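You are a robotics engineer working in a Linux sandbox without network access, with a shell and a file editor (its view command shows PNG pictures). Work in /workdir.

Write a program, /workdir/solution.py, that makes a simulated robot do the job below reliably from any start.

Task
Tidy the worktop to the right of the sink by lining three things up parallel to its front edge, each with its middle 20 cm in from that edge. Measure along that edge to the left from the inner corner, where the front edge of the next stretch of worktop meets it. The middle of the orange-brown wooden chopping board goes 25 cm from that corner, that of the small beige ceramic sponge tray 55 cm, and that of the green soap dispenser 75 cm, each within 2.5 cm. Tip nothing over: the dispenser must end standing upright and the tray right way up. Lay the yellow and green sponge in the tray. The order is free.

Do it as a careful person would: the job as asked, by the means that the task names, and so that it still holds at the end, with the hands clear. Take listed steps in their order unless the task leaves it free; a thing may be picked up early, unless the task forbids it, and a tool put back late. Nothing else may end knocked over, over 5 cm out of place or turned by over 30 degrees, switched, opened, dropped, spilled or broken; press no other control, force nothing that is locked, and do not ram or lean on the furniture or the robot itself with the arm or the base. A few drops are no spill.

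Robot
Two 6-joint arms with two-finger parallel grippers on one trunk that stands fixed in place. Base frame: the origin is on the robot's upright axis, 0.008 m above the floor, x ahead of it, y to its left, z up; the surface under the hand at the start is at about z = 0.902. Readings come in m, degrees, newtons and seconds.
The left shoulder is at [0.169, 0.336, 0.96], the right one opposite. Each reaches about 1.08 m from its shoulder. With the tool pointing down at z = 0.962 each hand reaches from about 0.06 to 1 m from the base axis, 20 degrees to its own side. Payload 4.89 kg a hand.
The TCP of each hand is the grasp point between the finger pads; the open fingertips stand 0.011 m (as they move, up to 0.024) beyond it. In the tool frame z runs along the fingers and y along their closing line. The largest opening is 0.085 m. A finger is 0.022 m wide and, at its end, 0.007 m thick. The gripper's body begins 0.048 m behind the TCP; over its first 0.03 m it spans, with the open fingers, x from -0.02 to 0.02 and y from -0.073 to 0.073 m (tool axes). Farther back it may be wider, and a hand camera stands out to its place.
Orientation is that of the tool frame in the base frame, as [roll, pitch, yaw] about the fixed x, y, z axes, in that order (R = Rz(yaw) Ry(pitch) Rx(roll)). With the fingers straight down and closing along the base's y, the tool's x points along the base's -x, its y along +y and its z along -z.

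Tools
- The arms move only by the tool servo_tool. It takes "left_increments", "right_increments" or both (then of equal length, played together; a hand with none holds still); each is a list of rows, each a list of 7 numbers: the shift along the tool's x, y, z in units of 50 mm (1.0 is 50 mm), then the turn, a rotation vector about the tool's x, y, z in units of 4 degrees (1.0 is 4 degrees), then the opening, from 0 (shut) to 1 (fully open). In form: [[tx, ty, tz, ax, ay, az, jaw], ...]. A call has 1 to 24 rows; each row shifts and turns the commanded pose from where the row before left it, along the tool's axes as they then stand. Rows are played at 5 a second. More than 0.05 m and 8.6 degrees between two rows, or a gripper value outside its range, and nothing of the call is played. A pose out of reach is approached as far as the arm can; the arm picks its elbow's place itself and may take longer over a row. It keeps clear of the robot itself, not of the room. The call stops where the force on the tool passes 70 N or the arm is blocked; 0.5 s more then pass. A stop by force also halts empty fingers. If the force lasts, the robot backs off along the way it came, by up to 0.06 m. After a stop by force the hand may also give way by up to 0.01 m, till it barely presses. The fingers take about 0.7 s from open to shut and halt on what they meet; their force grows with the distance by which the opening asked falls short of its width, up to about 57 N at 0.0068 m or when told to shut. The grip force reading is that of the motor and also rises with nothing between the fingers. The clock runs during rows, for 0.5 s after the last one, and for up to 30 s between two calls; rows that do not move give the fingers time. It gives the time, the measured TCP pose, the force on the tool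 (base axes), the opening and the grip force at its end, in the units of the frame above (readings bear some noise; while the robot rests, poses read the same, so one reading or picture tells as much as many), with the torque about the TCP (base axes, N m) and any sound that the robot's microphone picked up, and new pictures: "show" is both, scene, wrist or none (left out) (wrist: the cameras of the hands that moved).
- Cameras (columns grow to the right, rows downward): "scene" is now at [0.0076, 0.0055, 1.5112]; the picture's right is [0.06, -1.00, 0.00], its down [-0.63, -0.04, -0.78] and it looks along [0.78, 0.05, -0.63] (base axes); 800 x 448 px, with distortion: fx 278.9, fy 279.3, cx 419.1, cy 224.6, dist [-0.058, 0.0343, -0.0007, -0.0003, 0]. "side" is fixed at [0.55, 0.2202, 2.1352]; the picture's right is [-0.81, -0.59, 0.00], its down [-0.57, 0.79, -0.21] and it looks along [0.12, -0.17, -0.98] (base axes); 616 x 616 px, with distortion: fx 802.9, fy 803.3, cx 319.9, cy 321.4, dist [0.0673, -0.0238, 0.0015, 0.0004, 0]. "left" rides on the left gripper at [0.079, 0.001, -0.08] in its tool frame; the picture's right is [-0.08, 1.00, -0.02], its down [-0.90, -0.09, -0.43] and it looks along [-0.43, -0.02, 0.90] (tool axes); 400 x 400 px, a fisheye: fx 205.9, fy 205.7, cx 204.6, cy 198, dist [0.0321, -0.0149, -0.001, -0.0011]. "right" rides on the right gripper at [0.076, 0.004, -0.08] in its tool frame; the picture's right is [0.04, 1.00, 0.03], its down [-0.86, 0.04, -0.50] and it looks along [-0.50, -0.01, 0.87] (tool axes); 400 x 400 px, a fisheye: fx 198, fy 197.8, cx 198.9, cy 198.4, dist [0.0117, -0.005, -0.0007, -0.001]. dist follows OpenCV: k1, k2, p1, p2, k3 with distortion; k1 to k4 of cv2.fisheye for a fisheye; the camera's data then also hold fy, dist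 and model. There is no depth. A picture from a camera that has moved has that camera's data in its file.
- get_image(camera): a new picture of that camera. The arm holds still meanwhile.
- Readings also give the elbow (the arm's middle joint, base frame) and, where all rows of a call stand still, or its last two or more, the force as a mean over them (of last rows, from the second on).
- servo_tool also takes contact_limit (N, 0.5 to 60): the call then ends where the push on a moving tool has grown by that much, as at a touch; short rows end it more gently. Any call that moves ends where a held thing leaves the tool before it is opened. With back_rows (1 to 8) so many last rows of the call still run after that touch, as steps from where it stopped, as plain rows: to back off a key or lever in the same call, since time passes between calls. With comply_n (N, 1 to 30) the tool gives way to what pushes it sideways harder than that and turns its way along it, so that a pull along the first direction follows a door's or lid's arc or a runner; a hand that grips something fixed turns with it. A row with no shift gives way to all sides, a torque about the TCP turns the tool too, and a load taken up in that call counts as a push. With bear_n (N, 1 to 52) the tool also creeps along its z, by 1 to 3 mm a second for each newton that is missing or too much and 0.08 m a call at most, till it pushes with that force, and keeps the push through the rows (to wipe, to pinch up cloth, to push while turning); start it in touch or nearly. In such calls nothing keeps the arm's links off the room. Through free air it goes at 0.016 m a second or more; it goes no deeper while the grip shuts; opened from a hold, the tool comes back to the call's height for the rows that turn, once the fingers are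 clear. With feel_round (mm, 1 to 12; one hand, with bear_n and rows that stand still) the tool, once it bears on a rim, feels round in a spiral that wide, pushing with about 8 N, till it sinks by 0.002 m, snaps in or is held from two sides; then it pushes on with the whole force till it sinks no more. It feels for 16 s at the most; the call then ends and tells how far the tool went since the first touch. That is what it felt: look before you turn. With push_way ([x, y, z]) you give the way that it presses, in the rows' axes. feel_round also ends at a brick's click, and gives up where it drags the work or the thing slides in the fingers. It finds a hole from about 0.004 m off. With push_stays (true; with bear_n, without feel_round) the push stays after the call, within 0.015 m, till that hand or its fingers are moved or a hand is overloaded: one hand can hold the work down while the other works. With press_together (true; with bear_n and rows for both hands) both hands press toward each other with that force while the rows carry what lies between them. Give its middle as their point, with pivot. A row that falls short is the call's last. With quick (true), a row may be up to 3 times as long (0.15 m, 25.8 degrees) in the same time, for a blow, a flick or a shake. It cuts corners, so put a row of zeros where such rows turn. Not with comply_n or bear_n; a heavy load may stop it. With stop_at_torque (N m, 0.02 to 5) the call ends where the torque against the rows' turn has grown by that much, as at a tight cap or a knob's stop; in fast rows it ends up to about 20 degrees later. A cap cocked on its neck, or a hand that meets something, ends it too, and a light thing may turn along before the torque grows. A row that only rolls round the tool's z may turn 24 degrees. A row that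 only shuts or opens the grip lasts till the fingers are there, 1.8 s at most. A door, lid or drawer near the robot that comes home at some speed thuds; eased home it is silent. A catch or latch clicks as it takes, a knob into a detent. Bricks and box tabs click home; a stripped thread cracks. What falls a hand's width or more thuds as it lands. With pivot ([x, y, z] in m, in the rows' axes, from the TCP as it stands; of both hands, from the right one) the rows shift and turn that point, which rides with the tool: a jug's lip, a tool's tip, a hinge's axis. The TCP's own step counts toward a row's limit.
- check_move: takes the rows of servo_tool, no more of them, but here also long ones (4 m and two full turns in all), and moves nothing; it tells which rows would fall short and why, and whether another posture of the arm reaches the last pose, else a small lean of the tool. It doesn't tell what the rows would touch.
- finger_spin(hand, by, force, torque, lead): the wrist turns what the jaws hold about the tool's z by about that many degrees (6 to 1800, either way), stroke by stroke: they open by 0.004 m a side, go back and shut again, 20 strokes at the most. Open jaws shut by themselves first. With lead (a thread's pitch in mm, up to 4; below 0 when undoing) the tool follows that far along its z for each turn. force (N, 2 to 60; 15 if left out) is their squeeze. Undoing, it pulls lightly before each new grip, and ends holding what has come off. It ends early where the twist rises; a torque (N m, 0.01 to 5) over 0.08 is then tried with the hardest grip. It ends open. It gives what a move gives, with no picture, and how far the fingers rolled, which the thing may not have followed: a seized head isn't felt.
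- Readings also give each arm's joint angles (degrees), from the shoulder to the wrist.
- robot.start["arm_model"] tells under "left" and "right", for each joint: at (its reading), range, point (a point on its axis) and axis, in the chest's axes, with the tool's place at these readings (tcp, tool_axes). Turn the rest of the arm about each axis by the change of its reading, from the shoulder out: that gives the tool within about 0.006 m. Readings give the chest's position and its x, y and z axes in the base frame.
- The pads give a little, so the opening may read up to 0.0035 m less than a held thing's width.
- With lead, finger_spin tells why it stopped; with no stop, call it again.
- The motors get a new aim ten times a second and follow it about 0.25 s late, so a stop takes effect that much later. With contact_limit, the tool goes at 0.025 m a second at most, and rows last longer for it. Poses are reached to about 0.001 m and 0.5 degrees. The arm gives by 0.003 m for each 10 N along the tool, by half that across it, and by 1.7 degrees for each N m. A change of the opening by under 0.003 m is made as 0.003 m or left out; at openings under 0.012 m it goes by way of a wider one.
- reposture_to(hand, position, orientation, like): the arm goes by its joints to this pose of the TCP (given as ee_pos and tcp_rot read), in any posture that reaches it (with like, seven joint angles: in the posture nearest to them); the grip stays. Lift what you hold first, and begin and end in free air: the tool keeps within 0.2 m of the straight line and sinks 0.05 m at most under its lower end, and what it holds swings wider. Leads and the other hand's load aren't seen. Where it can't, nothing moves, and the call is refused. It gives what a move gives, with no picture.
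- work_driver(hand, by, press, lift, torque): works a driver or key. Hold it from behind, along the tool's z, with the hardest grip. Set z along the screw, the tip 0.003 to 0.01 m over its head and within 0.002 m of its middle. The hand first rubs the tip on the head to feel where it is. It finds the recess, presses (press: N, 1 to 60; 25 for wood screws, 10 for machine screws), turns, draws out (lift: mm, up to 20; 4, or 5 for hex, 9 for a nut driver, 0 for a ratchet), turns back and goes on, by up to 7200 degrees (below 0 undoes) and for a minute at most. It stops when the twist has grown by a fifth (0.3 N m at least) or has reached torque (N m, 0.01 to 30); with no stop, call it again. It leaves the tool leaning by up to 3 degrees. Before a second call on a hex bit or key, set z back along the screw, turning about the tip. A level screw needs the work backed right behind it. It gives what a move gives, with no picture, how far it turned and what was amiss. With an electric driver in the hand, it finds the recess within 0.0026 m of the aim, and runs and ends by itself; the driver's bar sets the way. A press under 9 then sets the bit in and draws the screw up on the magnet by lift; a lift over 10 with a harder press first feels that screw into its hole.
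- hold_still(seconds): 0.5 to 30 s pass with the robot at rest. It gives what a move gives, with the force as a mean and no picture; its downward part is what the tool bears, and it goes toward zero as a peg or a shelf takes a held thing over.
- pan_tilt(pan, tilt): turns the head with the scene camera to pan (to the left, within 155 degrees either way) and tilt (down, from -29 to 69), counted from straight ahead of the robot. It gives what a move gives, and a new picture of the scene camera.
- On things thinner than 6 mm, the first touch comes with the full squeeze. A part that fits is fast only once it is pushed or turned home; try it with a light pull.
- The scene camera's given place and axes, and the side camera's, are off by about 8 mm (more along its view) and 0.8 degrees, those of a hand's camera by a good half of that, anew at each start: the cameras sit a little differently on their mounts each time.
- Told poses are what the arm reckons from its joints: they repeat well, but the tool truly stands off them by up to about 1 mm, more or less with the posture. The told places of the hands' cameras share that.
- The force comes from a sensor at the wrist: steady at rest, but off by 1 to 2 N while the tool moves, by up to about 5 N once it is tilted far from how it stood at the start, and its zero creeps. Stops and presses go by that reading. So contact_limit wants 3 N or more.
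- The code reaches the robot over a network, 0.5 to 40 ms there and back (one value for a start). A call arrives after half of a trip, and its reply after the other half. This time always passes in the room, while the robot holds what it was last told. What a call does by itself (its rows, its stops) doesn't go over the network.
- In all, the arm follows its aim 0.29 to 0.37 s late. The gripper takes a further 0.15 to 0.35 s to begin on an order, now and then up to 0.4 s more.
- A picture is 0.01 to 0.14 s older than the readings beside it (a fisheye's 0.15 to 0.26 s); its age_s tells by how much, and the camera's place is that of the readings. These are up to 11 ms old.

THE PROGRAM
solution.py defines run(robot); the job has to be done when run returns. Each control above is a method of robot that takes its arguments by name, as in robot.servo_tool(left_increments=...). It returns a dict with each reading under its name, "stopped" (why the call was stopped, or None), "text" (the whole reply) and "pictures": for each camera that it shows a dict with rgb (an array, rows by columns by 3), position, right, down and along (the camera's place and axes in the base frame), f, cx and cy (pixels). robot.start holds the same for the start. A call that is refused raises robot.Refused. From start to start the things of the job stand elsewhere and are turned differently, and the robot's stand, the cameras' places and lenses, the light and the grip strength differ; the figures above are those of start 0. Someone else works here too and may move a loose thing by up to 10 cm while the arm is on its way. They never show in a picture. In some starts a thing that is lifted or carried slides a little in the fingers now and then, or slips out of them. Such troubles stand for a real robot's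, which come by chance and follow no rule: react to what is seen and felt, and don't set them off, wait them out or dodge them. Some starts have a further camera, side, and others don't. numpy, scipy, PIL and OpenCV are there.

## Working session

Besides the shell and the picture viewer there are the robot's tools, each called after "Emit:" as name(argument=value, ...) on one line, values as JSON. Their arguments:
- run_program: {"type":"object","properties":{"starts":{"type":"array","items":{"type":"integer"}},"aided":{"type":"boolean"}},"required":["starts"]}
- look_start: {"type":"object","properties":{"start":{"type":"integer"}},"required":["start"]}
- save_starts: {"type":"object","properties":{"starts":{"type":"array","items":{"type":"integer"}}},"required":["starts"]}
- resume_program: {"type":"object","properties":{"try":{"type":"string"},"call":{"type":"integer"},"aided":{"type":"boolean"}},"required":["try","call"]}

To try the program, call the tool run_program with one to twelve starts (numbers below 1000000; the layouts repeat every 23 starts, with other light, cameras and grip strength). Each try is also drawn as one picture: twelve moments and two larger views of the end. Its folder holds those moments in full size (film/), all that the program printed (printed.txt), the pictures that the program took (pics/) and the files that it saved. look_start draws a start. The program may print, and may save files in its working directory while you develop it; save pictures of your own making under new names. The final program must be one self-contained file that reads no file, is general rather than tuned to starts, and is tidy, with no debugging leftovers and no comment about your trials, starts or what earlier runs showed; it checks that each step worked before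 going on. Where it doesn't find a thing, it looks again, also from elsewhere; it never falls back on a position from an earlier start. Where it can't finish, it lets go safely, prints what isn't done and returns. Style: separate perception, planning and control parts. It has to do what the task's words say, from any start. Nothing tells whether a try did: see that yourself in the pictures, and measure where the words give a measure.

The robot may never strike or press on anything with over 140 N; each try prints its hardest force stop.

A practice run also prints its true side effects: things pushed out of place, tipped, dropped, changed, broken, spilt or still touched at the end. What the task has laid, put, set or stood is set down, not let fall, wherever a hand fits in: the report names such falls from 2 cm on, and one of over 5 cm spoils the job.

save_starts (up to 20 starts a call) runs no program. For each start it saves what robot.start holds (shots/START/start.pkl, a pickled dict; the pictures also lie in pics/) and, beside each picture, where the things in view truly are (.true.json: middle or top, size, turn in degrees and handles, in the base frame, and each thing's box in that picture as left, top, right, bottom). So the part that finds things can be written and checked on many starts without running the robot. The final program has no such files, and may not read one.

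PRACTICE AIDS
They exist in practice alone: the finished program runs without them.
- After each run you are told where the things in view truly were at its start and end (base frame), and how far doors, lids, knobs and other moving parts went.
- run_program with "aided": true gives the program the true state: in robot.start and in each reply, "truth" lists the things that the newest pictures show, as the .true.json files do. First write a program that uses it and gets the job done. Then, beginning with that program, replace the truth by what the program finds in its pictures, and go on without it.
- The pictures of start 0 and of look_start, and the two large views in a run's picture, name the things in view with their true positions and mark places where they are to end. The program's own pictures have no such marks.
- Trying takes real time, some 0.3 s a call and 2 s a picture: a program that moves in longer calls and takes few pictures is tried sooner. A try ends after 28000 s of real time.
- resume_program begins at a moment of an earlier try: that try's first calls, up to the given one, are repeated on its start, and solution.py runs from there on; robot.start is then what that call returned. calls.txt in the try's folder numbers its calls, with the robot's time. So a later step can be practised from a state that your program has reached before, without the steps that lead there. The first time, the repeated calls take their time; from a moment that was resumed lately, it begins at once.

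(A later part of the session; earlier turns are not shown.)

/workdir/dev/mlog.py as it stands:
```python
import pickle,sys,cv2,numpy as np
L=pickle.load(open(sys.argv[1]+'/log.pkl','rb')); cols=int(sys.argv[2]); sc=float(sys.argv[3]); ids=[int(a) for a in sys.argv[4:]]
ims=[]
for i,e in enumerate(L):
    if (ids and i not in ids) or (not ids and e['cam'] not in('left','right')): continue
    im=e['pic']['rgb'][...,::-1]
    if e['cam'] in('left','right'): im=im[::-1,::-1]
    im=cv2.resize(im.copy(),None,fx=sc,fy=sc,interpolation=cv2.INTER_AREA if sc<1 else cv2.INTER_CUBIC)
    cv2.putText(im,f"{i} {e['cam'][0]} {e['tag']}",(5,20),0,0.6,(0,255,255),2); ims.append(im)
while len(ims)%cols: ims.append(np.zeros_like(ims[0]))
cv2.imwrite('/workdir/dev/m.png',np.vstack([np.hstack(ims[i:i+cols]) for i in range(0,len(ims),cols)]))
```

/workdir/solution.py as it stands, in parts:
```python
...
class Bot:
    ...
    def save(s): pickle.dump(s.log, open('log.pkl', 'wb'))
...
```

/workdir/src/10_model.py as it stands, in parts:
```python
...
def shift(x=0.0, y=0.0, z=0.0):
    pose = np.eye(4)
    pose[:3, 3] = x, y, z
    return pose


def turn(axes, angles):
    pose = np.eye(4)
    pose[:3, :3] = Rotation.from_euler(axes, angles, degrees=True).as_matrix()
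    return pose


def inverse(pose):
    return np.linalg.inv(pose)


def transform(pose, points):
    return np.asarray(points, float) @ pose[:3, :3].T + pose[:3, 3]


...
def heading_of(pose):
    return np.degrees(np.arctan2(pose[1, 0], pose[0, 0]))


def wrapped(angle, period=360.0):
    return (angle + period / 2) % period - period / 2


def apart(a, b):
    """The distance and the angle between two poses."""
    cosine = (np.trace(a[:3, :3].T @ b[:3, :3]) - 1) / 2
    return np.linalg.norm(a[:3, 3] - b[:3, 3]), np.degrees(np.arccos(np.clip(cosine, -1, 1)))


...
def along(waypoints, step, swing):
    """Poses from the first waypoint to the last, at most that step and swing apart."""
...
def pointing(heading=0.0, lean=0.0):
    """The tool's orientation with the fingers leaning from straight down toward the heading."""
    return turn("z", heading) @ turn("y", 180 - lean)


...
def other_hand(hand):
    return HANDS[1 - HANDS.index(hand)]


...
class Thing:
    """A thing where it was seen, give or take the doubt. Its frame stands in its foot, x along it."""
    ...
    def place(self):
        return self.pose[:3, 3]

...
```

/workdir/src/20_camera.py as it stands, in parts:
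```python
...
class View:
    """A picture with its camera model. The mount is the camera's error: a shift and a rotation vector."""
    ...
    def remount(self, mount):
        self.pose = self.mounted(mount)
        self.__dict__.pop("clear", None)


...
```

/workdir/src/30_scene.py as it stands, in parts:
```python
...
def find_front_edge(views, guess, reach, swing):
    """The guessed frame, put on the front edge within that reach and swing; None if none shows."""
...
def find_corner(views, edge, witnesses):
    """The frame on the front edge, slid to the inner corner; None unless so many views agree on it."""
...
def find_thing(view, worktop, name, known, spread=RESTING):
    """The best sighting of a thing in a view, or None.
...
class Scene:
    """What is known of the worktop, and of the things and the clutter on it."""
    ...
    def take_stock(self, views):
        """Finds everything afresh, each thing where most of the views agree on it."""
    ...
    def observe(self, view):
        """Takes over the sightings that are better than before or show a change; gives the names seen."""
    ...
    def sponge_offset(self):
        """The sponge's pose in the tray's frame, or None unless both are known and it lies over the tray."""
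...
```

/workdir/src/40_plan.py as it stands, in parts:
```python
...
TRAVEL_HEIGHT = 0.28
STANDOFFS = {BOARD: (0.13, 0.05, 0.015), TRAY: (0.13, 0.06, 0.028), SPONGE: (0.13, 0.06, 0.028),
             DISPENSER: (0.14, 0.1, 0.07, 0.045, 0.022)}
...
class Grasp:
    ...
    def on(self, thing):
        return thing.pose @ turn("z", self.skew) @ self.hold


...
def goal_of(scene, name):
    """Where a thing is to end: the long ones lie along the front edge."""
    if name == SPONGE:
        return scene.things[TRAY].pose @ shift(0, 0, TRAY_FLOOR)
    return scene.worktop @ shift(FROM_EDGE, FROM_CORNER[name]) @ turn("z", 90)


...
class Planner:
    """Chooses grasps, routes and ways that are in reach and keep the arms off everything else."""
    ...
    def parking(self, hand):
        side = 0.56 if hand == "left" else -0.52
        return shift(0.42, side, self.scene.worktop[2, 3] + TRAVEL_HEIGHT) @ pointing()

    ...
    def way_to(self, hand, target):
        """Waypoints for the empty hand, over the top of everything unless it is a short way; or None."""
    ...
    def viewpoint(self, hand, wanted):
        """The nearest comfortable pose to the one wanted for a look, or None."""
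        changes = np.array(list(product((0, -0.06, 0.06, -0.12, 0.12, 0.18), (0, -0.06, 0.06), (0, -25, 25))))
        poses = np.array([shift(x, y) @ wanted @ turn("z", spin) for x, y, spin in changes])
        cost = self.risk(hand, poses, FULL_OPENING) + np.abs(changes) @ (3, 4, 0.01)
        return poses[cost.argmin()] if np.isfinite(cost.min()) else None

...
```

```bash
cd /workdir && python - <<'EOF'
p='src/40_plan.py'; s=open(p).read()
s=s.replace('''        side = 0.56 if hand == "left" else -0.52
''','''        side = 0.56 if hand == "left" else max(-0.52, self.scene.worktop[1, 3] + 0.17)
''')
open(p,'w').write(s)
EOF
cat > src/50_control.py <<'EOF'
# --------------------------------------------------------------------------------------------------
# Control
# --------------------------------------------------------------------------------------------------

ROWS_PER_CALL, ROW_SHIFT, ROW_TURN = 24, 0.05, 4.0
# Paces, as the metres and the degrees of one row.
BRISK, STEADY, GENTLE = (0.04, 8.0), (0.012, 3.0), (0.003, 1.5)
TOUCH_FORCE, SLIDING_FORCE = 4.0, 20.0


class Mishap(Exception):
    """A step that didn't work."""


class Hands:
    """Moves the two arms, and keeps their latest readings and their cameras' mounts."""

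    def __init__(self, robot):
        self.robot, self.state = robot, robot.start
        self.arms = {hand: Arm(robot.start, hand) for hand in HANDS}
        self.mounts = {hand: np.zeros(6) for hand in HANDS}
        self.jaws = {hand: min(1.0, self.opening(hand) / FULL_OPENING) for hand in HANDS}
        self.holding = {hand: False for hand in HANDS}

    def pose(self, hand):
        return shift(*self.state[f"{hand}_ee_pos"]) @ turn("xyz", self.state[f"{hand}_tcp_rot"])

    def opening(self, hand):
        return max(0.0, self.state[f"{hand}_gripper_width"])

    def spheres(self, hand):
        joints = np.radians(self.state[f"{hand}_joint angles"])[self.arms[hand].used]
        return self.arms[hand].spheres(joints[None], self.opening(hand))[0]

    def look(self, hand):
        """A view from the hand's camera, once the hand has come to rest."""
        self.state = self.robot.hold_still(seconds=0.5)
        picture = self.robot.get_image(camera=hand)["pictures"][hand]
        return View(hand, picture, np.vstack([self.spheres(each) for each in HANDS]), self.mounts[hand])

    def play(self, hand, rows, **options):
        """Plays the rows; gives the reason why they were stopped, or None."""
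        for first in range(0, len(rows), ROWS_PER_CALL):
            increments = [[*map(float, row), self.jaws[hand]] for row in rows[first:first + ROWS_PER_CALL]]
            try:
                self.state = self.robot.servo_tool(**{f"{hand}_increments": increments}, **options)
            except self.robot.Refused as refusal:
                raise Mishap(f"a move was refused: {refusal}") from refusal
            if self.state["stopped"]:
                return self.state["stopped"]
        return None

    def rows(self, hand, waypoints, pace):
        poses = along([self.pose(hand), *waypoints], *pace)
        steps = inverse(poses[:-1]) @ poses[1:]
        turns = Rotation.from_matrix(steps[:, :3, :3]).as_rotvec(degrees=True)
        return np.hstack([steps[:, :3, 3] / ROW_SHIFT, turns / ROW_TURN])

    def move(self, hand, waypoints, pace=BRISK, **options):
        """Goes through the waypoints and makes sure that the hand arrives."""
        stopped = self.play(hand, self.rows(hand, waypoints, pace), **options)
        if stopped and "left the tool" in stopped and not self.holding[hand]:
            stopped = self.play(hand, self.rows(hand, waypoints, pace), **options)
        distance, angle = apart(self.pose(hand), waypoints[-1])
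        if stopped or distance > 0.012 or angle > 4:
            raise Mishap(stopped or f"the {hand} hand fell short")

    def feel_for(self, hand, pose):
        """Goes gently toward the pose and stops at a touch; tells whether there was one."""
        stopped = self.play(hand, self.rows(hand, [pose], GENTLE), contact_limit=TOUCH_FORCE)
        if stopped and "force" not in stopped:
            raise Mishap(stopped)
        return bool(stopped)

    def press(self, hand):
        stopped = self.play(hand, np.zeros((6, 6)), bear_n=SLIDING_FORCE)
        if stopped or abs(self.state[f"{hand}_force"][2]) < SLIDING_FORCE / 2:
            raise Mishap(stopped or "the fingers don't bear on anything")

    def grip(self, hand, opening):
        """Drives the fingers toward the opening; gives the opening at which they halt."""
        self.jaws[hand] = float(np.clip(opening / FULL_OPENING, 0, 1))
        for _ in range(3):
            before = self.opening(hand)
            if abs(before - opening) < 0.002:
                break
            self.play(hand, np.zeros((1, 6)))
            if abs(self.opening(hand) - before) < 0.001:
                break
        return self.opening(hand)


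EOF
cat > src/60_job.py <<'EOF'
# --------------------------------------------------------------------------------------------------
# The job
# --------------------------------------------------------------------------------------------------

ORDER = (BOARD, TRAY, SPONGE, DISPENSER)
MOST_ATTEMPTS = 8
# The middle of the region in which the worktop's corner is sought.
SEARCH_FRAME = shift(0.35, -0.6, 0.91)
# Looks over the worktop: in from the edge, left of the corner, heading, lean.
FIRST_LOOKS = [(0.22, 0.36, 0, 0), (0.19, 0.5, 40, -15), (0.09, 0.28, -40, -5)]
SPARE_LOOKS = [(0.08, 0.4, 0, -15), (0.1, 0.2, 45, -15), (0.25, 0.5, -30, -10)]
OVERVIEWS = {"right": [(0.12, 0.13, 30, -10), (0.28, 0.4, 10, 20)],
             "left": [(0.12, 0.72, 0, 0), (0.3, 0.58, -40, 20), (0.32, 0.74, 30, 25), (0.36, 0.72, -75, 0)]}
# The opening asked while a thing is held, and the readings that tell that it is.
SQUEEZES = {TRAY: 0.0, SPONGE: 0.038, DISPENSER: 0.036}
HELD_WIDTHS = {TRAY: (0.0015, 0.009), SPONGE: (0.034, 0.056), DISPENSER: (0.043, 0.06)}


class Job:
    def __init__(self, robot):
        self.hands, self.scene = Hands(robot), Scene(SEARCH_FRAME)
        self.planner = Planner(self.hands, self.scene)
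        self.attempts = dict.fromkeys(ORDER, 0)
        self.placings = dict.fromkeys(ORDER, 0)

    # ---- Getting about ----

    def travel(self, hand, target):
        way = self.planner.way_to(hand, target)
        if way is None:
            raise Mishap(f"the {hand} hand has no free way")
        self.hands.move(hand, way)

    def park(self, hand):
        if apart(self.hands.pose(hand), self.planner.parking(hand))[0] > 0.025:
            self.travel(hand, self.planner.parking(hand))

    def look_from(self, hand, inward, leftward, heading=0, lean=0):
        """A view from about there over the worktop."""
        wanted = self.scene.worktop @ shift(inward, leftward, TRAVEL_HEIGHT) @ pointing(heading, lean)
        pose = self.planner.viewpoint(hand, wanted)
        if pose is None:
            raise Mishap(f"the {hand} hand can't get to where it is to look from")
        self.park(other_hand(hand))
        self.travel(hand, pose)
        self.hands.grip(hand, FULL_OPENING)
        return self.hands.look(hand)

    # ---- Looking ----

    def calibrate(self, hand, views, height_spread):
        """Finds the mount of a hand's camera and the worktop's height; tells whether that worked."""
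        for _ in range(2):
            found = calibrate(views, self.scene.worktop[2, 3], height_spread)
            if found is None:
                return False
            self.hands.mounts[hand], height = found
            self.scene.worktop = shift(0, 0, height - self.scene.worktop[2, 3]) @ self.scene.worktop
            for view in views:
                view.remount(self.hands.mounts[hand])
        return True

    def find_worktop(self, views, reach, swing, witnesses):
        """Puts the worktop's frame on its inner corner, taking more views till that shows."""
        for look in [None, *SPARE_LOOKS]:
            if look:
                views.append(self.look_from("right", *look))
            if not self.calibrate("right", [view for view in views if view.camera == "right"], 0.02):
                continue
            edge = find_front_edge(views, self.scene.worktop, reach, swing)
            corner = None if edge is None else find_corner(views, edge, witnesses)
            if corner is not None:
                self.scene.worktop = corner
                return
        raise Mishap("the worktop's front edge and inner corner weren't found")

    def survey(self):
        """Finds the worktop and all that is on it."""
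        views = [self.look_from("right", *look) for look in FIRST_LOOKS]
        self.find_worktop(views, reach=0.22, swing=14, witnesses=1)
        views += [self.look_from("right", *look) for look in OVERVIEWS["right"]]
        self.find_worktop(views, reach=0.03, swing=2, witnesses=2)
        left_views = [self.look_from("left", *look) for look in OVERVIEWS["left"]]
        self.calibrate("left", left_views, 0.0005)
        self.scene.take_stock(views + left_views)

    def locate(self, name):
        """Looks for a thing from above where it was, then from all round; tells whether it showed."""
        looks = [(hand, *look) for hand in HANDS for look in OVERVIEWS[hand]]
        if name in self.scene.things:
            thing = self.scene.things[name] = replace(self.scene.things[name], doubt=Thing.doubt)
            inward, leftward, _ = transform(inverse(self.scene.worktop), thing.place)
            hand = "left" if thing.place[1] > 0 else "right"
            looks.insert(0, (hand, min(inward, 0.35), leftward, 0, 20 * (inward > 0.35)))
        if any(name in self.scene.observe(self.look_from(*look)) for look in looks):
            return True
        self.scene.things.pop(name, None)
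        return False

    # ---- Handling ----

    def approach(self, move):
        """Brings the hand onto the thing in stages, and looks after each whether it still lies there."""
        hand, name = move.hand, move.name
        aim = planned = move.grasp.on(self.scene.things[name])
        self.park(other_hand(hand))
        self.travel(hand, aim @ shift(0, 0, -STANDOFFS[name][0]))
        self.hands.grip(hand, move.grasp.opening)
        for standoff in (*STANDOFFS[name][1:], 0):
            if name not in self.scene.observe(self.hands.look(hand)):
                raise Mishap("it doesn't show where it was")
            aim = move.grasp.on(self.scene.things[name])
            if (np.array(apart(aim, planned)) > (0.02, 10)).any():
                raise Mishap("it lies elsewhere now")
            self.hands.move(hand, [aim @ shift(0, 0, -standoff)], STEADY, contact_limit=TOUCH_FORCE + 1) \
                if standoff or name != BOARD else None
        if name == BOARD and not self.hands.feel_for(hand, aim @ shift(0, 0, 0.007)):
            raise Mishap("the fingers didn't meet it")
        self.scene.observe(self.hands.look(hand))
        if apart(move.grasp.on(self.scene.things[name]), aim)[0] > 0.012:
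            raise Mishap("it lies elsewhere now")

    def slide(self, move):
        """Slides the board along the route under the fingertips."""
        self.hands.press(move.hand)
        hold = inverse(self.scene.things[move.name].pose) @ self.hands.pose(move.hand)
        self.hands.move(move.hand, [pose @ hold for pose in move.route], STEADY, bear_n=SLIDING_FORCE)

    def check_hold(self, move):
        """Makes sure that the thing is in the fingers; gives the tool's pose in its frame as it is seen."""
        least, most = HELD_WIDTHS[move.name]
        if not least < self.hands.opening(move.hand) < most:
            raise Mishap("it isn't in the fingers")
        view, tool = self.hands.look(move.hand), self.hands.pose(move.hand)
        self.scene.things[move.name] = Thing(move.name, tool @ inverse(move.grasp.hold))
        seen = find_thing(view, self.scene.worktop, move.name, self.scene.things, HELD)
        if seen is None and move.name == SPONGE:
            raise Mishap("it doesn't show in the fingers")
        return inverse(seen.pose) @ tool if seen else move.grasp.hold

    def carry(self, move):
        """Takes the thing up, carries it low along the route and sets it down at the goal."""
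        hand, hold = move.hand, move.grasp.hold
        self.hands.holding[hand] = True
        self.hands.grip(hand, SQUEEZES[move.name])
        self.hands.move(hand, [shift(0, 0, move.lift) @ self.hands.pose(hand)], GENTLE)
        self.check_hold(move)
        self.hands.move(hand, [pose @ hold for pose in move.route], STEADY)
        self.check_hold(move)
        self.set_down(move)

    def set_down(self, move):
        """Lowers what the hand holds till it stands, and lets go of it."""
        tool = self.hands.pose(move.hand)
        drop = (tool @ inverse(move.grasp.hold))[2, 3] - self.scene.worktop[2, 3]
        self.hands.feel_for(move.hand, shift(0, 0, -drop - 0.003) @ tool)
        self.hands.holding[move.hand] = False
        self.hands.grip(move.hand, 0.058 if move.name == SPONGE else move.grasp.opening)

    def withdraw(self, move):
        """Draws the hand back from the thing the way it came in."""
        tool = self.hands.pose(move.hand)
        grasp_level = self.scene.worktop[2, 3] + move.grasp.hold[2, 3]
        back = STANDOFFS[move.name][0] + (tool[2, 3] - grasp_level) / tool[2, 2]
        if back > 0.005:
            self.hands.move(move.hand, [tool @ shift(0, 0, -back)], STEADY)

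    def attempt(self, move):
        """Makes a move. Whatever comes of it, the hand ends empty and the thing is looked at again."""
        self.attempts[move.name] += 1
        aim = move.grasp.on(self.scene.things[move.name])
        try:
            self.approach(move)
            (self.slide if move.name == BOARD else self.carry)(move)
            self.scene.things[move.name] = Thing(move.name, move.goal)
            self.placings[move.name] += 1
        except Mishap as mishap:
            print(f"Starting again with the {move.name}: {mishap}")
            self.planner.failures.append((move.name, move.hand, aim))
            if self.hands.holding[move.hand]:
                self.set_down(move)
        self.withdraw(move)
        if move.name not in self.scene.observe(self.hands.look(move.hand)):
            self.locate(move.name)

    # ---- The whole ----

    def in_place(self, name):
        """Whether a thing was seen at its goal. The bar is set high at first, well inside what is asked."""
        thing = self.scene.things.get(name)
        if thing is None or thing.doubt >= Thing.doubt:
            return False
        if name == SPONGE:
            offset = self.scene.sponge_offset()
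            return offset is not None and (np.abs(transform(offset, OUTLINES[SPONGE])[:, :2]) < (0.085, 0.04)).all()
        offset = inverse(goal_of(self.scene, name)) @ thing.pose
        leeway = min(1 + 0.3 * self.placings[name], 2.2)
        askew = name != DISPENSER and abs(wrapped(heading_of(offset), 180)) > 2.5 * leeway
        return np.linalg.norm(offset[:2, 3]) < 0.009 * leeway and not askew

    def undone(self):
        return [name for name in ORDER if not self.in_place(name)]

    def next_move(self):
        names = [name for name in self.undone() if name in self.scene.things and self.attempts[name] < MOST_ATTEMPTS]
        if TRAY in names or TRAY not in self.scene.things:
            names = [name for name in names if name != SPONGE]
        return self.planner.next_move(names)

    def inspect(self):
        """Looks at every thing afresh."""
        seen = set()
        for hand, leftward in (("left", 0.65), ("right", 0.35)):
            seen |= self.scene.observe(self.look_from(hand, FROM_EDGE, leftward, 0, 10))
        for name in ORDER:
            if name not in seen:
                self.locate(name)

    def work(self):
        self.survey()
        inspected = False
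        while True:
            move = self.next_move()
            if move:
                self.attempt(move)
            elif inspected:
                return
            else:
                self.inspect()
            inspected = move is None


def run(robot):
    job = Job(robot)
    for step in (job.work, *(lambda hand=hand: job.park(hand) for hand in HANDS)):
        try:
            step()
        except Mishap as mishap:
            print(f"Stopped: {mishap}")
    print("Not done: " + ", ".join(job.undone()) if job.undone() else "Everything is in its place.")
EOF
cat > dev/debug.py <<'EOF'


# ---- DEBUG (dev only) ----
import pickle, time as _time
_TN={BOARD:'wooden chopping board',TRAY:'sponge tray',SPONGE:'sponge',DISPENSER:'soap dispenser'}
_T={}; _LOG=[]; _OUT=[]; _J=[]
def _say(*a): _OUT.append('%5.1f '%(_J[0].hands.state['time_s'] if _J else 0)+' '.join(str(x) for x in a))
def _true(name):
    t=_T.get(_TN[name])
    if t is None: return None
    if 'corners' in t:
        c=np.array(t['corners'])[:,:2]; e=max([c[1]-c[0],c[2]-c[1]],key=np.linalg.norm)
        return np.array(t['centre']),np.degrees(np.arctan2(e[1],e[0])),t.get('tilt'),t.get('foot_top_z',[0])[0]
    return np.array(t['centre']),t.get('yaw',0),t.get('tilt'),t.get('foot_top_z',[0])[0]
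def _cmp(th):
    t=_true(th.name); uv=transform(inverse(_J[0].scene.worktop),th.place)
    s='%s(u%.3f v%.3f d%.0f s%.2f'%(th.name[-4:],uv[1],uv[0],th.doubt*1000,th.scale)
    if t: s+=' e%s/%.0f t%s'%(np.round((th.place-t[0])[:2]*1000).astype(int),0 if th.name==DISPENSER else wrapped(heading_of(th.pose)-t[1],180),t[2])
    return s+')'
class _Robot:
    def __init__(s,r): s.r=r; s.start=s.take(r.start); s.Refused=r.Refused
    def take(s,rep):
        for t in rep.get('truth') or []: _T[t['name']]=t
        return rep
    def __getattr__(s,n):
        def f(**kw):
            rep=s.take(getattr(s.r,n)(**kw))
            if n=='get_image': _LOG.append(dict(tag='%d'%len(_LOG),cam=kw['camera'],pic=rep['pictures'][kw['camera']],st={**{k:v for k,v in _J[0].hands.state.items() if k not in('pictures','truth')},'arm_model':s.start['arm_model']},T=dict(_T),mount=_J[0].hands.mounts.get(kw['camera']),worktop=_J[0].scene.worktop,things={n:(t.pose,t.scale,t.doubt) for n,t in _J[0].scene.things.items()}))
            if n=='servo_tool':
                h='left' if 'left_increments' in kw else 'right'; rows=kw[h+'_increments']
                if rep['stopped'] or len(kw)>1 or len(rows)==1 or _J[0].hands.holding[h]: _say('   servo',h[0],len(rows),{k:v for k,v in kw.items() if 'incr' not in k},'h%.4f'%(rep[h+'_ee_pos'][2]-_J[0].scene.worktop[2,3]),'F',rep[h+'_force'],'M',rep[h+'_moment'],'w',rep[h+'_gripper_width'],rep[h+'_gripper_force'],(rep['stopped'] or '')[:90])
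            return rep
        return f
def _wrap(cls,name,after):
    old=getattr(cls,name)
    def new(self,*a,**k):
        t=_time.process_time(); r=old(self,*a,**k); after(self,r,_time.process_time()-t,*a); return r
    setattr(cls,name,new)
def _frame(self,r,t,*a):
    s=''
    if 'sink worktop' in _T:
        w=_T['sink worktop']; d=inverse(shift(*w['top'])@turn('z',w['yaw']+90)@shift(-0.15,-0.54))@self.scene.worktop; s='err %s yaw %.2f'%(np.round(d[:3,3]*1000,1),heading_of(d))
    _say('worktop',np.round(self.scene.worktop[:3,3],4),'%.2f'%heading_of(self.scene.worktop),s,'%.1fs'%t)
_wrap(Job,'find_worktop',_frame)
_wrap(Scene,'observe',lambda s,r,t,v:_say('#%d'%(len(_LOG)-1),v.camera[0],*[_cmp(s.things[n]) for n in ORDER if n in r]))
_wrap(Scene,'take_stock',lambda s,r,t,v:(_say('stock',*[_cmp(x) for x in s.things.values()],len(s.clutter),'%.1fs'%t),np.save('clutter.npy',s.clutter)))
_wrap(Planner,'next_move',lambda s,m,t,n:_say('PLAN',None if m is None else '%s %s c%.1f g%.1f skew%.0f lift%.3f rough%d'%(m.name,m.hand,m.cost,m.grasp.cost,m.grasp.skew,m.lift,m.grasp.rough),'%.1fs'%t))
def _held(s,r,t,m,*a):
    d=m.grasp.hold@inverse(r); tr=_true(m.name); tool=s.hands.pose(m.hand)
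    _say('#%d'%(len(_LOG)-1),'held',np.round(d[:3,3]*1000,1),np.round(Rotation.from_matrix(d[:3,:3]).as_rotvec(degrees=True),1),'' if not tr else 'true centre %s tilt %s foot %.3f'%(np.round(transform(m.grasp.hold@inverse(tool),tr[0])*1000,1),tr[2],tr[3]-s.scene.worktop[2,3]))
_wrap(Job,'check_hold',_held)
_wrap(Job,'__init__',lambda s,r,t,*a:_J.append(s))
_print=print
def print(*a): _say('PRINT',*a); _print(*a)
_run=run
def run(robot):
    try: _run(_Robot(robot))
    finally:
        open('debug.txt','w').write('\n'.join(_OUT)+'\n'); pickle.dump(_LOG,open('log.pkl','wb'))
EOF
cat src/*.py dev/debug.py > solution.py && python -c "import solution"
```

```text
(no output)
```

Emit:
run_program(starts=[0], aided=true)

```text
start 0: the program ran to its end; ended at 334 s after 206 calls; force stops 0; side effects: whisk was pushed out of place; soap tray was dropped, not set down; sponge was dropped, not set down; picture: runs/006_start0/film.png
truly, at the start (base frame, m): soap dispenser middle [0.962, 0.234, 0.985], turned -16.0 degrees; sink worktop top [0.565, -0.089, 0.902], turned -94.0 degrees; wooden chopping board middle [0.578, -0.168, 0.91], turned -74.0 degrees; sponge tray middle [0.781, 0.169, 0.915], turned -90.0 degrees; sponge middle [0.957, 0.011, 0.915]; whisk middle [0.786, -0.185, 0.916], turned -56.0 degrees
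truly, at the end (base frame, m): soap dispenser middle [0.633, 0.114, 0.985], turned -10.0 degrees; sink worktop top [0.565, -0.089, 0.902], turned -94.0 degrees; wooden chopping board middle [0.599, -0.373, 0.91], turned -91.0 degrees; sponge tray middle [0.619, -0.082, 0.915], turned -94.0 degrees; sponge middle [0.62, -0.081, 0.919]
truly, parts that move: soap dispenser pump slides from 0 (shut) to 13 (open) mm: -0 at the start, -0 to -0 on the way, -0 at the end; worktop socket left switch turns from -10 (shut) to 10 (open) degrees: 10 at the start, 10 to 10 on the way, 10 at the end; worktop socket right switch turns from -10 (shut) to 10 (open) degrees: 10 at the start, 10 to 10 on the way, 10 at the end; tap lever turns from 0 (shut) to 40 (open) degrees: 0 at the start, 0 to 0 on the way, 0 at the end
Everything is in its place.
```

```bash
cd /workdir && cut -c1-210 runs/006_start0/debug.txt
```

```text
 10.9 worktop [ 0.3769 -0.6121  0.9018] -4.20 err [-1.1  5.  -0.2] yaw -0.20 1.4s
 20.1 worktop [ 0.3809 -0.6174  0.9018] -3.80 err [ 3.2  0.  -0.2] yaw 0.20 2.4s
 42.0 stock oard(u0.460 v0.167 d5 s0.99 e[ 0 -1]/-0 t0) tray(u0.813 v0.348 d4 s0.99 e[1 2]/0 t0) nser(u0.892 v0.520 d9 s0.99 e[-3  4]/0 t0) onge(u0.668 v0.536 d8 s1.01 e[3 2]/-0 tNone) 675 3.4s
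 42.0 PLAN chopping board right c0.3 g0.0 skew0 lift0.000 rough0 0.2s
 55.3 #9 r oard(u0.462 v0.167 d3 s0.99 e[0 0]/-0 t0) tray(u0.813 v0.348 d4 s0.99 e[1 2]/0 t0) nser(u0.892 v0.520 d9 s0.99 e[-3  4]/0 t0)
 55.3    servo r 7 {'contact_limit': 5.0} h0.0768 F [-0.3, 0.5, 0.3] M [-0.09, -0.06, 0.0] w 0.0852 0.0 
 60.7 #10 r oard(u0.462 v0.167 d3 s0.98 e[0 0]/0 t0)
 60.7    servo r 3 {'contact_limit': 5.0} h0.0420 F [0.0, 0.1, 0.5] M [-0.04, 0.0, -0.01] w 0.0852 0.0 
 64.2 #11 r oard(u0.462 v0.168 d3 s0.98 e[1 0]/-0 t0)
 64.2    servo r 8 {'contact_limit': 4.0} h0.0280 F [0.4, 0.4, 0.9] M [-0.06, 0.05, 0.0] w 0.0852 0.3 stopped in row 7 (right hand): the force on the tool changed by as much as was asked; the 
 67.6 #12 r oard(u0.462 v0.168 d3 s0.98 e[1 1]/-0 t0)
 67.6    servo r 6 {'bear_n': 20.0} h0.0277 F [-4.4, -0.8, 20.8] M [-0.17, 0.16, 0.01] w 0.0856 1.6 
 69.7    servo r 19 {'bear_n': 20.0} h0.0267 F [-1.8, 7.3, 19.5] M [0.62, -0.36, 0.29] w 0.0868 6.1 
 74.2    servo r 11 {} h0.0448 F [0.4, 0.2, 0.0] M [-0.02, 0.07, 0.0] w 0.0852 0.0 stopped in row 3 (right hand): the held thing left the tool; the commanded pose is now the
 78.9 #13 r oard(u0.259 v0.202 d3 s0.99 e[0 0]/-1 t0)
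 78.9 PLAN sponge tray left c0.5 g0.0 skew0 lift0.012 rough0 0.2s
 86.2    servo l 1 {} h0.1573 F [0.0, 0.1, 0.1] M [0.0, 0.02, 0.04] w 0.028 0.0 
 89.0 #14 l tray(u0.814 v0.347 d4 s0.99 e[0 3]/-0 t0) onge(u0.668 v0.536 d8 s1.01 e[3 2]/-0 tNone) nser(u0.891 v0.517 d9 s0.96 e[-6  4]/0 t0)
 89.0    servo l 6 {'contact_limit': 5.0} h0.0903 F [0.0, -0.2, 0.6] M [0.04, 0.08, 0.05] w 0.028 0.0 
 93.8 #15 l tray(u0.814 v0.348 d4 s0.99 e[1 2]/0 t0) onge(u0.668 v0.536 d8 s1.01 e[3 2]/-0 tNone) nser(u0.891 v0.517 d9 s0.96 e[-6  4]/0 t0)
 93.8    servo l 3 {'contact_limit': 5.0} h0.0601 F [-0.2, -0.1, 0.2] M [0.02, 0.0, 0.06] w 0.028 0.0 
 97.1 #16 l tray(u0.814 v0.348 d3 s0.98 e[1 3]/0 t0)
 97.1    servo l 3 {'contact_limit': 5.0} h0.0340 F [-0.2, -0.2, 0.0] M [0.04, 0.01, 0.06] w 0.028 0.0 
100.4 #17 l tray(u0.812 v0.349 d4 s1.01 e[2 0]/0 t0)
100.4    servo l 1 {} h0.0339 F [0.2, -0.3, 0.2] M [0.06, 0.11, 0.05] w 0.0036 53.0 
102.3    servo l 1 {} h0.0339 F [0.1, -0.1, 0.1] M [0.03, 0.09, 0.05] w 0.0036 52.9 
103.2    servo l 5 {} h0.0456 F [0.1, -0.1, -1.1] M [0.03, 0.07, 0.03] w 0.0036 52.5 
105.9 #18 held [-2.6  0.9  5.5] [4.5 1.4 0.4] true centre [-2.2 -1.5 13.4] tilt 0 foot 0.011
105.9    servo l 24 {} h0.0453 F [0.6, 0.4, -0.9] M [-0.03, 0.15, 0.02] w 0.0036 52.9 
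111.5    servo l 2 {} h0.0453 F [0.7, -0.3, -0.9] M [0.05, 0.17, 0.04] w 0.0036 52.9 
113.6 #19 held [-1.8  1.1  3.5] [ 3.9 -0.2  0.2] true centre [-1.5 -0.9 13.2] tilt 1 foot 0.011
113.6    servo l 5 {'contact_limit': 4.0} h0.0336 F [-0.1, 0.3, 0.9] M [0.06, 0.11, 0.04] w 0.0036 52.6 stopped in row 5 (left hand): the force on the tool changed by as much as was asked; the c
115.6    servo l 1 {} h0.0336 F [-0.1, 0.0, 0.7] M [0.02, 0.06, 0.04] w 0.028 0.0 
120.8 #20 l tray(u0.551 v0.201 d4 s0.99 e[1 2]/-0 t0) onge(u0.668 v0.536 d8 s1.01 e[3 2]/-0 tNone)
120.8 PLAN sponge right c2.3 g1.5 skew166 lift0.040 rough0 0.2s
132.5 #21 r onge(u0.665 v0.535 d5 s1.01 e[2 0]/0 tNone) nser(u0.891 v0.517 d9 s0.96 e[-6  4]/0 t0)
132.5    servo r 6 {'contact_limit': 5.0} h0.0757 F [-0.4, -0.5, 0.4] M [0.03, -0.02, 0.01] w 0.0852 0.0 
137.5 #22 r onge(u0.665 v0.533 d3 s1.02 e[0 0]/-0 tNone)
137.5    servo r 3 {'contact_limit': 5.0} h0.0508 F [-1.0, -0.5, 1.3] M [-0.06, -0.08, -0.03] w 0.0852 0.1 
140.8 #23 r onge(u0.664 v0.534 d2 s1.03 e[ 0 -1]/0 tNone)
140.8    servo r 3 {'contact_limit': 5.0} h0.0306 F [-1.0, 0.0, 1.3] M [-0.12, -0.06, -0.07] w 0.0852 0.1 
143.9 #24 r onge(u0.665 v0.534 d2 s1.02 e[ 1 -1]/0 tNone)
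143.9    servo r 1 {} h0.0325 F [-0.2, -1.0, 4.0] M [-0.01, 0.03, 0.05] w 0.0368 4.4 
146.2    servo r 14 {} h0.0705 F [0.0, -0.3, 0.2] M [0.02, 0.01, 0.03] w 0.0368 3.2 
150.8 #25 held [-17.2  -3.1 -11.3] [-2.9 33.7  9.3] true centre [-2.9 -2.2  7.1] tilt None foot -0.902
150.8    servo r 24 {} h0.0705 F [-0.1, 0.3, 0.7] M [-0.09, 0.0, 0.01] w 0.0368 3.4 
156.4    servo r 6 {} h0.0703 F [-0.1, 0.3, 0.0] M [-0.02, -0.01, 0.03] w 0.0368 3.5 
159.3 #26 held [-6.   3.3 -0.3] [-4.7  4.5 22.4] true centre [-3.3 -2.3  6.9] tilt None foot -0.902
159.3    servo r 15 {'contact_limit': 4.0} h0.0370 F [-0.5, 0.1, 2.1] M [0.03, -0.04, -0.01] w 0.0368 4.1 stopped in row 15 (right hand): the force on the tool changed by as much as was asked; the
162.9    servo r 1 {} h0.0362 F [-0.7, 0.0, -0.4] M [-0.06, -0.06, -0.04] w 0.0576 0.1 
168.3 #27 r
173.2    servo r 1 {} h0.2802 F [0.0, 0.2, 0.6] M [-0.04, -0.03, 0.0] w 0.0852 0.1 
175.7 #28 r oard(u0.259 v0.202 d3 s0.99 e[0 0]/-1 t0) tray(u0.457 v0.282 d5 s0.99 e[-1  0]/0 t0)
183.1    servo l 1 {} h0.2794 F [-0.5, 0.1, 0.0] M [0.0, -0.06, 0.03] w 0.0848 0.0 
185.8 #29 l oard(u0.259 v0.202 d3 s0.99 e[0 0]/-1 t0) tray(u0.457 v0.282 d5 s0.99 e[-1  0]/0 t0) onge(u0.291 v0.430 d16 s0.99 e[2 0]/0 tNone) nser(u0.891 v0.517 d9 s0.96 e[-6  4]/0 t0)
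185.8 PLAN sponge tray right c1.4 g0.0 skew0 lift0.012 rough0 0.2s
193.2    servo r 1 {} h0.1591 F [0.2, -0.2, 1.0] M [-0.02, 0.05, 0.02] w 0.0284 0.1 
195.9 #30 r oard(u0.260 v0.203 d5 s1.00 e[1 1]/-0 t0) tray(u0.457 v0.283 d4 s0.99 e[0 0]/0 t0) onge(u0.287 v0.427 d12 s1.01 e[-1 -4]/-7 tNone)
195.9    servo r 6 {'contact_limit': 5.0} h0.0902 F [-0.3, 0.1, 1.0] M [-0.06, -0.03, -0.01] w 0.0284 0.1 
200.9 #31 r oard(u0.259 v0.204 d6 s1.00 e[2 1]/-0 t0) tray(u0.457 v0.283 d4 s0.99 e[0 0]/-0 t0)
200.9    servo r 3 {'contact_limit': 5.0} h0.0604 F [-0.2, 0.0, 1.5] M [-0.05, -0.01, 0.0] w 0.0284 0.2 
204.1 #32 r oard(u0.259 v0.206 d8 s1.00 e[5 0]/-0 t0) tray(u0.457 v0.283 d4 s0.98 e[0 0]/-0 t0)
204.1    servo r 3 {'contact_limit': 5.0} h0.0341 F [-0.8, -0.3, 1.3] M [-0.02, -0.09, -0.02] w 0.0284 0.0 
207.2 #33 r tray(u0.457 v0.283 d4 s0.99 e[1 0]/0 t0)
207.2    servo r 1 {} h0.0341 F [-0.5, 0.1, 1.3] M [-0.11, -0.07, -0.01] w 0.0036 52.9 
209.0    servo r 1 {} h0.0341 F [-0.7, -0.1, 1.2] M [-0.08, -0.06, 0.0] w 0.0036 52.4 
209.9    servo r 5 {} h0.0463 F [-0.3, 0.1, -0.1] M [-0.09, 0.0, -0.02] w 0.0036 53.2 
212.6 #34 held [-0.5 -0.9  2.3] [ 0.9 -2.6  0.6] true centre [ 0.1 -1.3 12.6] tilt 0 foot 0.012
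212.6    servo r 18 {} h0.0463 F [0.4, -0.7, -0.2] M [0.09, 0.11, 0.01] w 0.0036 53.5 
218.0 #35 held [-0.7 -1.7  0.8] [ 1.4  0.4 -0.5] true centre [-0.  -0.7 12. ] tilt 1 foot 0.011
218.0    servo r 6 {'contact_limit': 4.0} h0.0341 F [0.1, 0.2, 1.0] M [-0.09, 0.08, -0.02] w 0.0036 52.8 stopped in row 6 (right hand): the force on the tool changed by as much as was asked; the 
220.1    servo r 1 {} h0.0341 F [0.0, -0.4, 1.5] M [0.04, 0.06, 0.0] w 0.028 0.1 
225.3 #36 r tray(u0.550 v0.202 d4 s0.99 e[1 0]/-1 t0) onge(u0.287 v0.427 d12 s1.01 e[-1 -4]/-7 tNone)
225.3 PLAN sponge right c0.7 g0.1 skew180 lift0.040 rough0 0.2s
230.9    servo r 1 {} h0.1581 F [0.1, 0.1, 0.2] M [-0.03, 0.02, -0.03] w 0.0724 0.1 
233.6 #37 r oard(u0.256 v0.203 d9 s0.98 e[ 2 -2]/-1 t0) tray(u0.550 v0.202 d4 s0.99 e[1 0]/-1 t0) onge(u0.292 v0.427 d4 s1.02 e[-1  0]/-1 tNone)
233.6    servo r 6 {'contact_limit': 5.0} h0.0915 F [0.4, 0.4, 0.7] M [-0.05, 0.05, -0.03] w 0.0724 0.1 
238.6 #38 r onge(u0.291 v0.426 d3 s1.03 e[-1  0]/-0 tNone)
238.6    servo r 3 {'contact_limit': 5.0} h0.0594 F [0.2, 0.5, 0.6] M [-0.05, 0.02, -0.02] w 0.0724 0.1 
242.0 #39 r onge(u0.291 v0.428 d2 s1.03 e[0 0]/-0 tNone)
242.0    servo r 3 {'contact_limit': 5.0} h0.0330 F [0.1, 0.5, 0.6] M [-0.05, 0.01, -0.03] w 0.0724 0.0 
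245.3 #40 r onge(u0.292 v0.427 d2 s1.02 e[-1  0]/-0 tNone)
245.3    servo r 1 {} h0.0345 F [-0.1, 0.5, 3.7] M [-0.06, 0.06, -0.05] w 0.0376 4.6 
247.5    servo r 14 {} h0.0737 F [-0.2, 0.4, -0.2] M [-0.08, -0.01, -0.04] w 0.0372 3.3 
252.0 #41 held [ 1.1 -4.4 -2.4] [  2.7 -18.9  -5.1] true centre [-0.3 -0.   7.2] tilt None foot -0.902
252.0    servo r 24 {} h0.0728 F [-0.3, 0.1, 0.6] M [-0.02, -0.05, -0.02] w 0.0372 4.4 
257.7    servo r 6 {} h0.0727 F [0.4, 0.2, 0.4] M [0.0, 0.05, -0.06] w 0.0372 3.4 
260.6 #42 held [ 1.4 -2.4 -2.2] [  1.  -17.3  -2. ] true centre [-0.6  0.1  7.1] tilt None foot -0.902
260.6    servo r 15 {'contact_limit': 4.0} h0.0397 F [-0.3, 0.6, 2.2] M [-0.1, -0.02, -0.01] w 0.0372 4.5 stopped in row 15 (right hand): the force on the tool changed by as much as was asked; the
264.2    servo r 1 {} h0.0393 F [0.1, 0.7, 1.8] M [-0.05, -0.01, -0.04] w 0.058 0.1 
269.6 #43 r tray(u0.550 v0.202 d5 s0.99 e[0 0]/0 t0) onge(u0.551 v0.201 d10 s1.01 e[-2  0]/-2 tNone)
269.6 PLAN soap dispenser left c0.7 g0.0 skew348 lift0.009 rough0 0.3s
279.7 #44 l nser(u0.892 v0.518 d6 s0.96 e[-5  5]/0 t0)
279.7    servo l 4 {'contact_limit': 5.0} h0.1387 F [0.0, -0.9, 0.1] M [0.06, 0.05, 0.17] w 0.0848 0.0 
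283.3 #45 l nser(u0.892 v0.519 d5 s0.97 e[-4  4]/0 t0)
283.3    servo l 3 {'contact_limit': 5.0} h0.1228 F [0.1, -0.4, 0.1] M [0.02, 0.07, 0.1] w 0.0848 0.0 
286.4 #46 l nser(u0.892 v0.520 d5 s0.97 e[-3  4]/0 t0)
286.4    servo l 3 {'contact_limit': 5.0} h0.1088 F [-0.6, -0.8, 0.0] M [0.05, 0.0, 0.17] w 0.0848 0.0 
289.4 #47 l nser(u0.891 v0.519 d4 s0.97 e[-4  3]/0 t0)
289.4    servo l 2 {'contact_limit': 5.0} h0.0981 F [0.9, -1.0, -0.3] M [0.04, 0.09, 0.16] w 0.0848 0.1 
292.2 #48 l nser(u0.892 v0.521 d5 s0.97 e[-2  4]/0 t0)
292.2    servo l 3 {'contact_limit': 5.0} h0.0855 F [0.4, -0.5, -0.2] M [0.03, 0.06, 0.12] w 0.0848 0.1 
295.1 #49 l nser(u0.892 v0.521 d5 s0.97 e[-2  4]/0 t0)
295.1    servo l 1 {} h0.0857 F [0.4, -1.4, 0.7] M [0.06, 0.09, 0.15] w 0.05 56.6 
296.8    servo l 1 {} h0.0857 F [0.5, -1.5, 0.9] M [0.06, 0.1, 0.15] w 0.05 56.6 
297.7    servo l 4 {} h0.0939 F [0.5, -0.9, -2.6] M [0.07, 0.08, 0.14] w 0.05 56.4 
300.2 #50 held [ 2.8  1.3 -2.7] [2.7 3.4 0.2] true centre [ 3.1 -1.4 83.3] tilt 1 foot 0.008
300.2    servo l 24 {} h0.0957 F [0.6, -0.8, -2.4] M [0.05, 0.1, 0.13] w 0.05 57.3 
305.8    servo l 6 {} h0.0963 F [0.3, -1.0, -2.7] M [0.07, 0.06, 0.19] w 0.05 56.8 
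308.7 #51 held [ 2.9  1.1 -3.8] [ 1.7  6.6 -0.2] true centre [ 2.5 -0.6 83.4] tilt 1 foot 0.010
308.7    servo l 5 {'contact_limit': 4.0} h0.0858 F [1.1, -1.1, 0.2] M [0.11, 0.09, 0.17] w 0.05 56.9 stopped in row 5 (left hand): the force on the tool changed by as much as was asked; the c
310.7    servo l 1 {} h0.0859 F [0.3, -1.4, 0.1] M [0.09, 0.1, 0.22] w 0.0852 0.1 
316.3 #52 l tray(u0.550 v0.202 d5 s0.99 e[0 0]/0 t0) onge(u0.551 v0.201 d10 s1.01 e[-2  0]/-2 tNone) nser(u0.749 v0.198 d6 s0.97 e[-5  3]/0 t0)
316.3 PLAN None 0.0s
320.9 #53 l oard(u0.261 v0.202 d11 s1.00 e[1 3]/-1 t0) tray(u0.552 v0.203 d6 s0.99 e[1 2]/0 t0) onge(u0.551 v0.201 d10 s1.01 e[-2  0]/-2 tNone) nser(u0.748 v0.200 d5 s1.00 e[-3  2]/0 t0)
327.9    servo r 1 {} h0.2802 F [0.0, -0.3, 0.2] M [0.01, 0.0, -0.02] w 0.0852 0.0 
330.4 #54 r oard(u0.259 v0.202 d5 s1.00 e[1 1]/-1 t0) tray(u0.550 v0.203 d7 s0.99 e[1 0]/0 t0) nser(u0.748 v0.200 d5 s1.00 e[-3  2]/0 t0)
330.4 PLAN None 0.0s
333.5 PRINT Everything is in its place.
```

View /workdir/runs/006_start0/film.png

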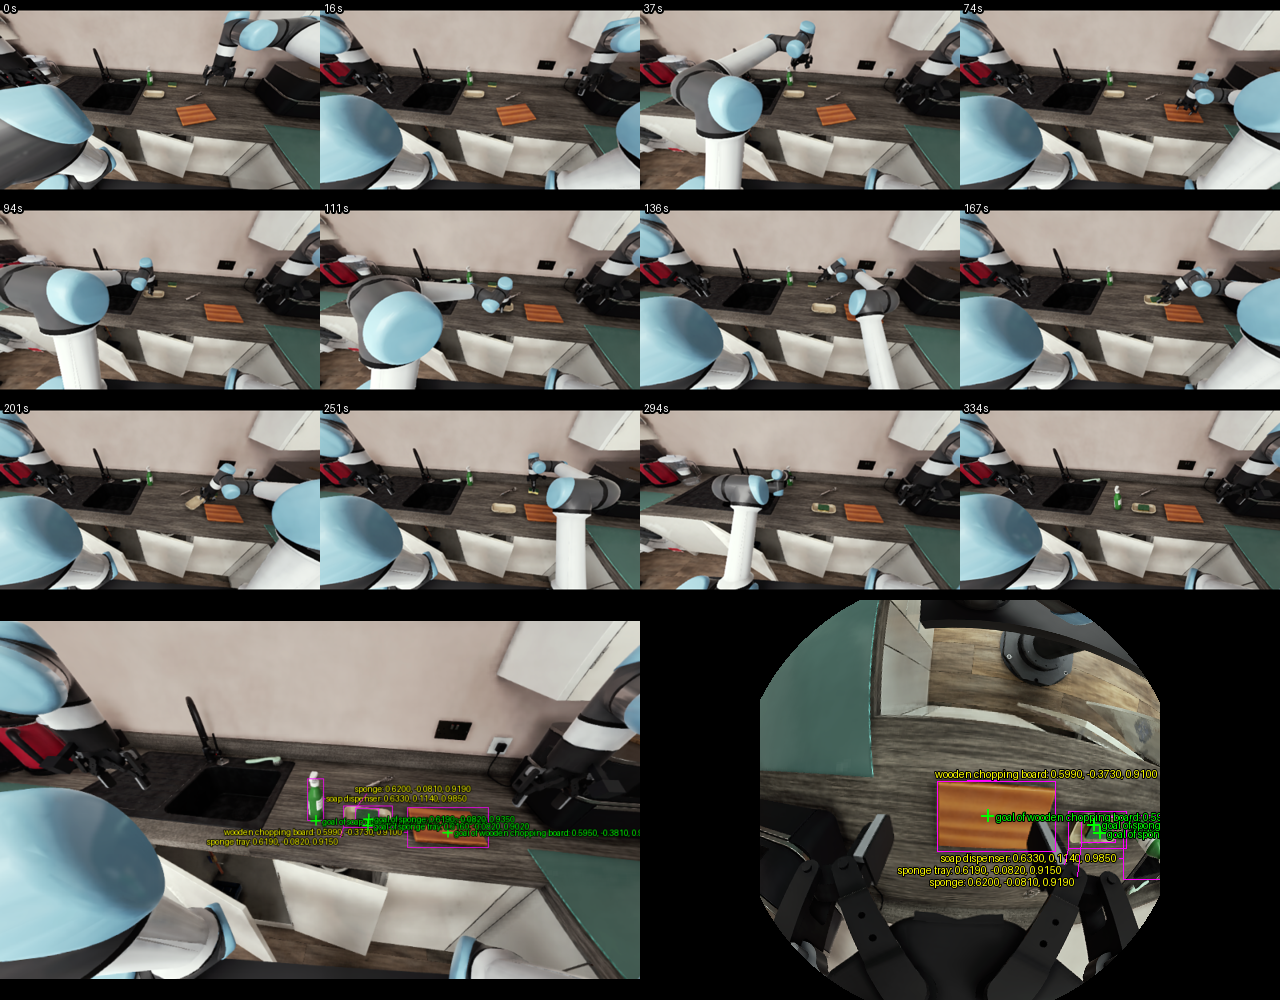

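```bash
cd /workdir && python dev/mlog.py runs/006_start0 4 1 24 25 26 27 40 41 42 43 && ls runs/006_start0 runs/006_start0/film && sed -n 85,112p runs/006_start0/calls.txt | cut -c1-150
```

```text
runs/006_start0:
calls.txt
clutter.npy
debug.txt
film
film.png
log.pkl
pics
printed.txt
solution.py

runs/006_start0/film:
00_0s.png
01_16s.png
02_37s.png
03_74s.png
04_94s.png
05_111s.png
06_136s.png
07_167s.png
08_201s.png
09_251s.png
10_294s.png
11_334s.png
85 140.8 s hold_still
86 140.8 s get_image
87 142.9 s servo_tool
88 143.9 s hold_still
89 143.9 s get_image
90 146.2 s servo_tool
91 149.7 s servo_tool
92 150.8 s hold_still
93 150.8 s get_image
94 156.4 s servo_tool
95 158.2 s servo_tool
96 159.3 s hold_still
97 159.3 s get_image
98 162.9 s servo_tool
99 164.4 s servo_tool
100 167.3 s servo_tool
101 168.3 s hold_still
102 168.3 s get_image
103 173.2 s servo_tool
104 174.7 s servo_tool
105 175.7 s hold_still
106 175.8 s get_image
107 179.4 s servo_tool
108 183.1 s servo_tool
109 184.8 s servo_tool
110 185.8 s hold_still
111 185.8 s get_image
112 189.9 s servo_tool
```

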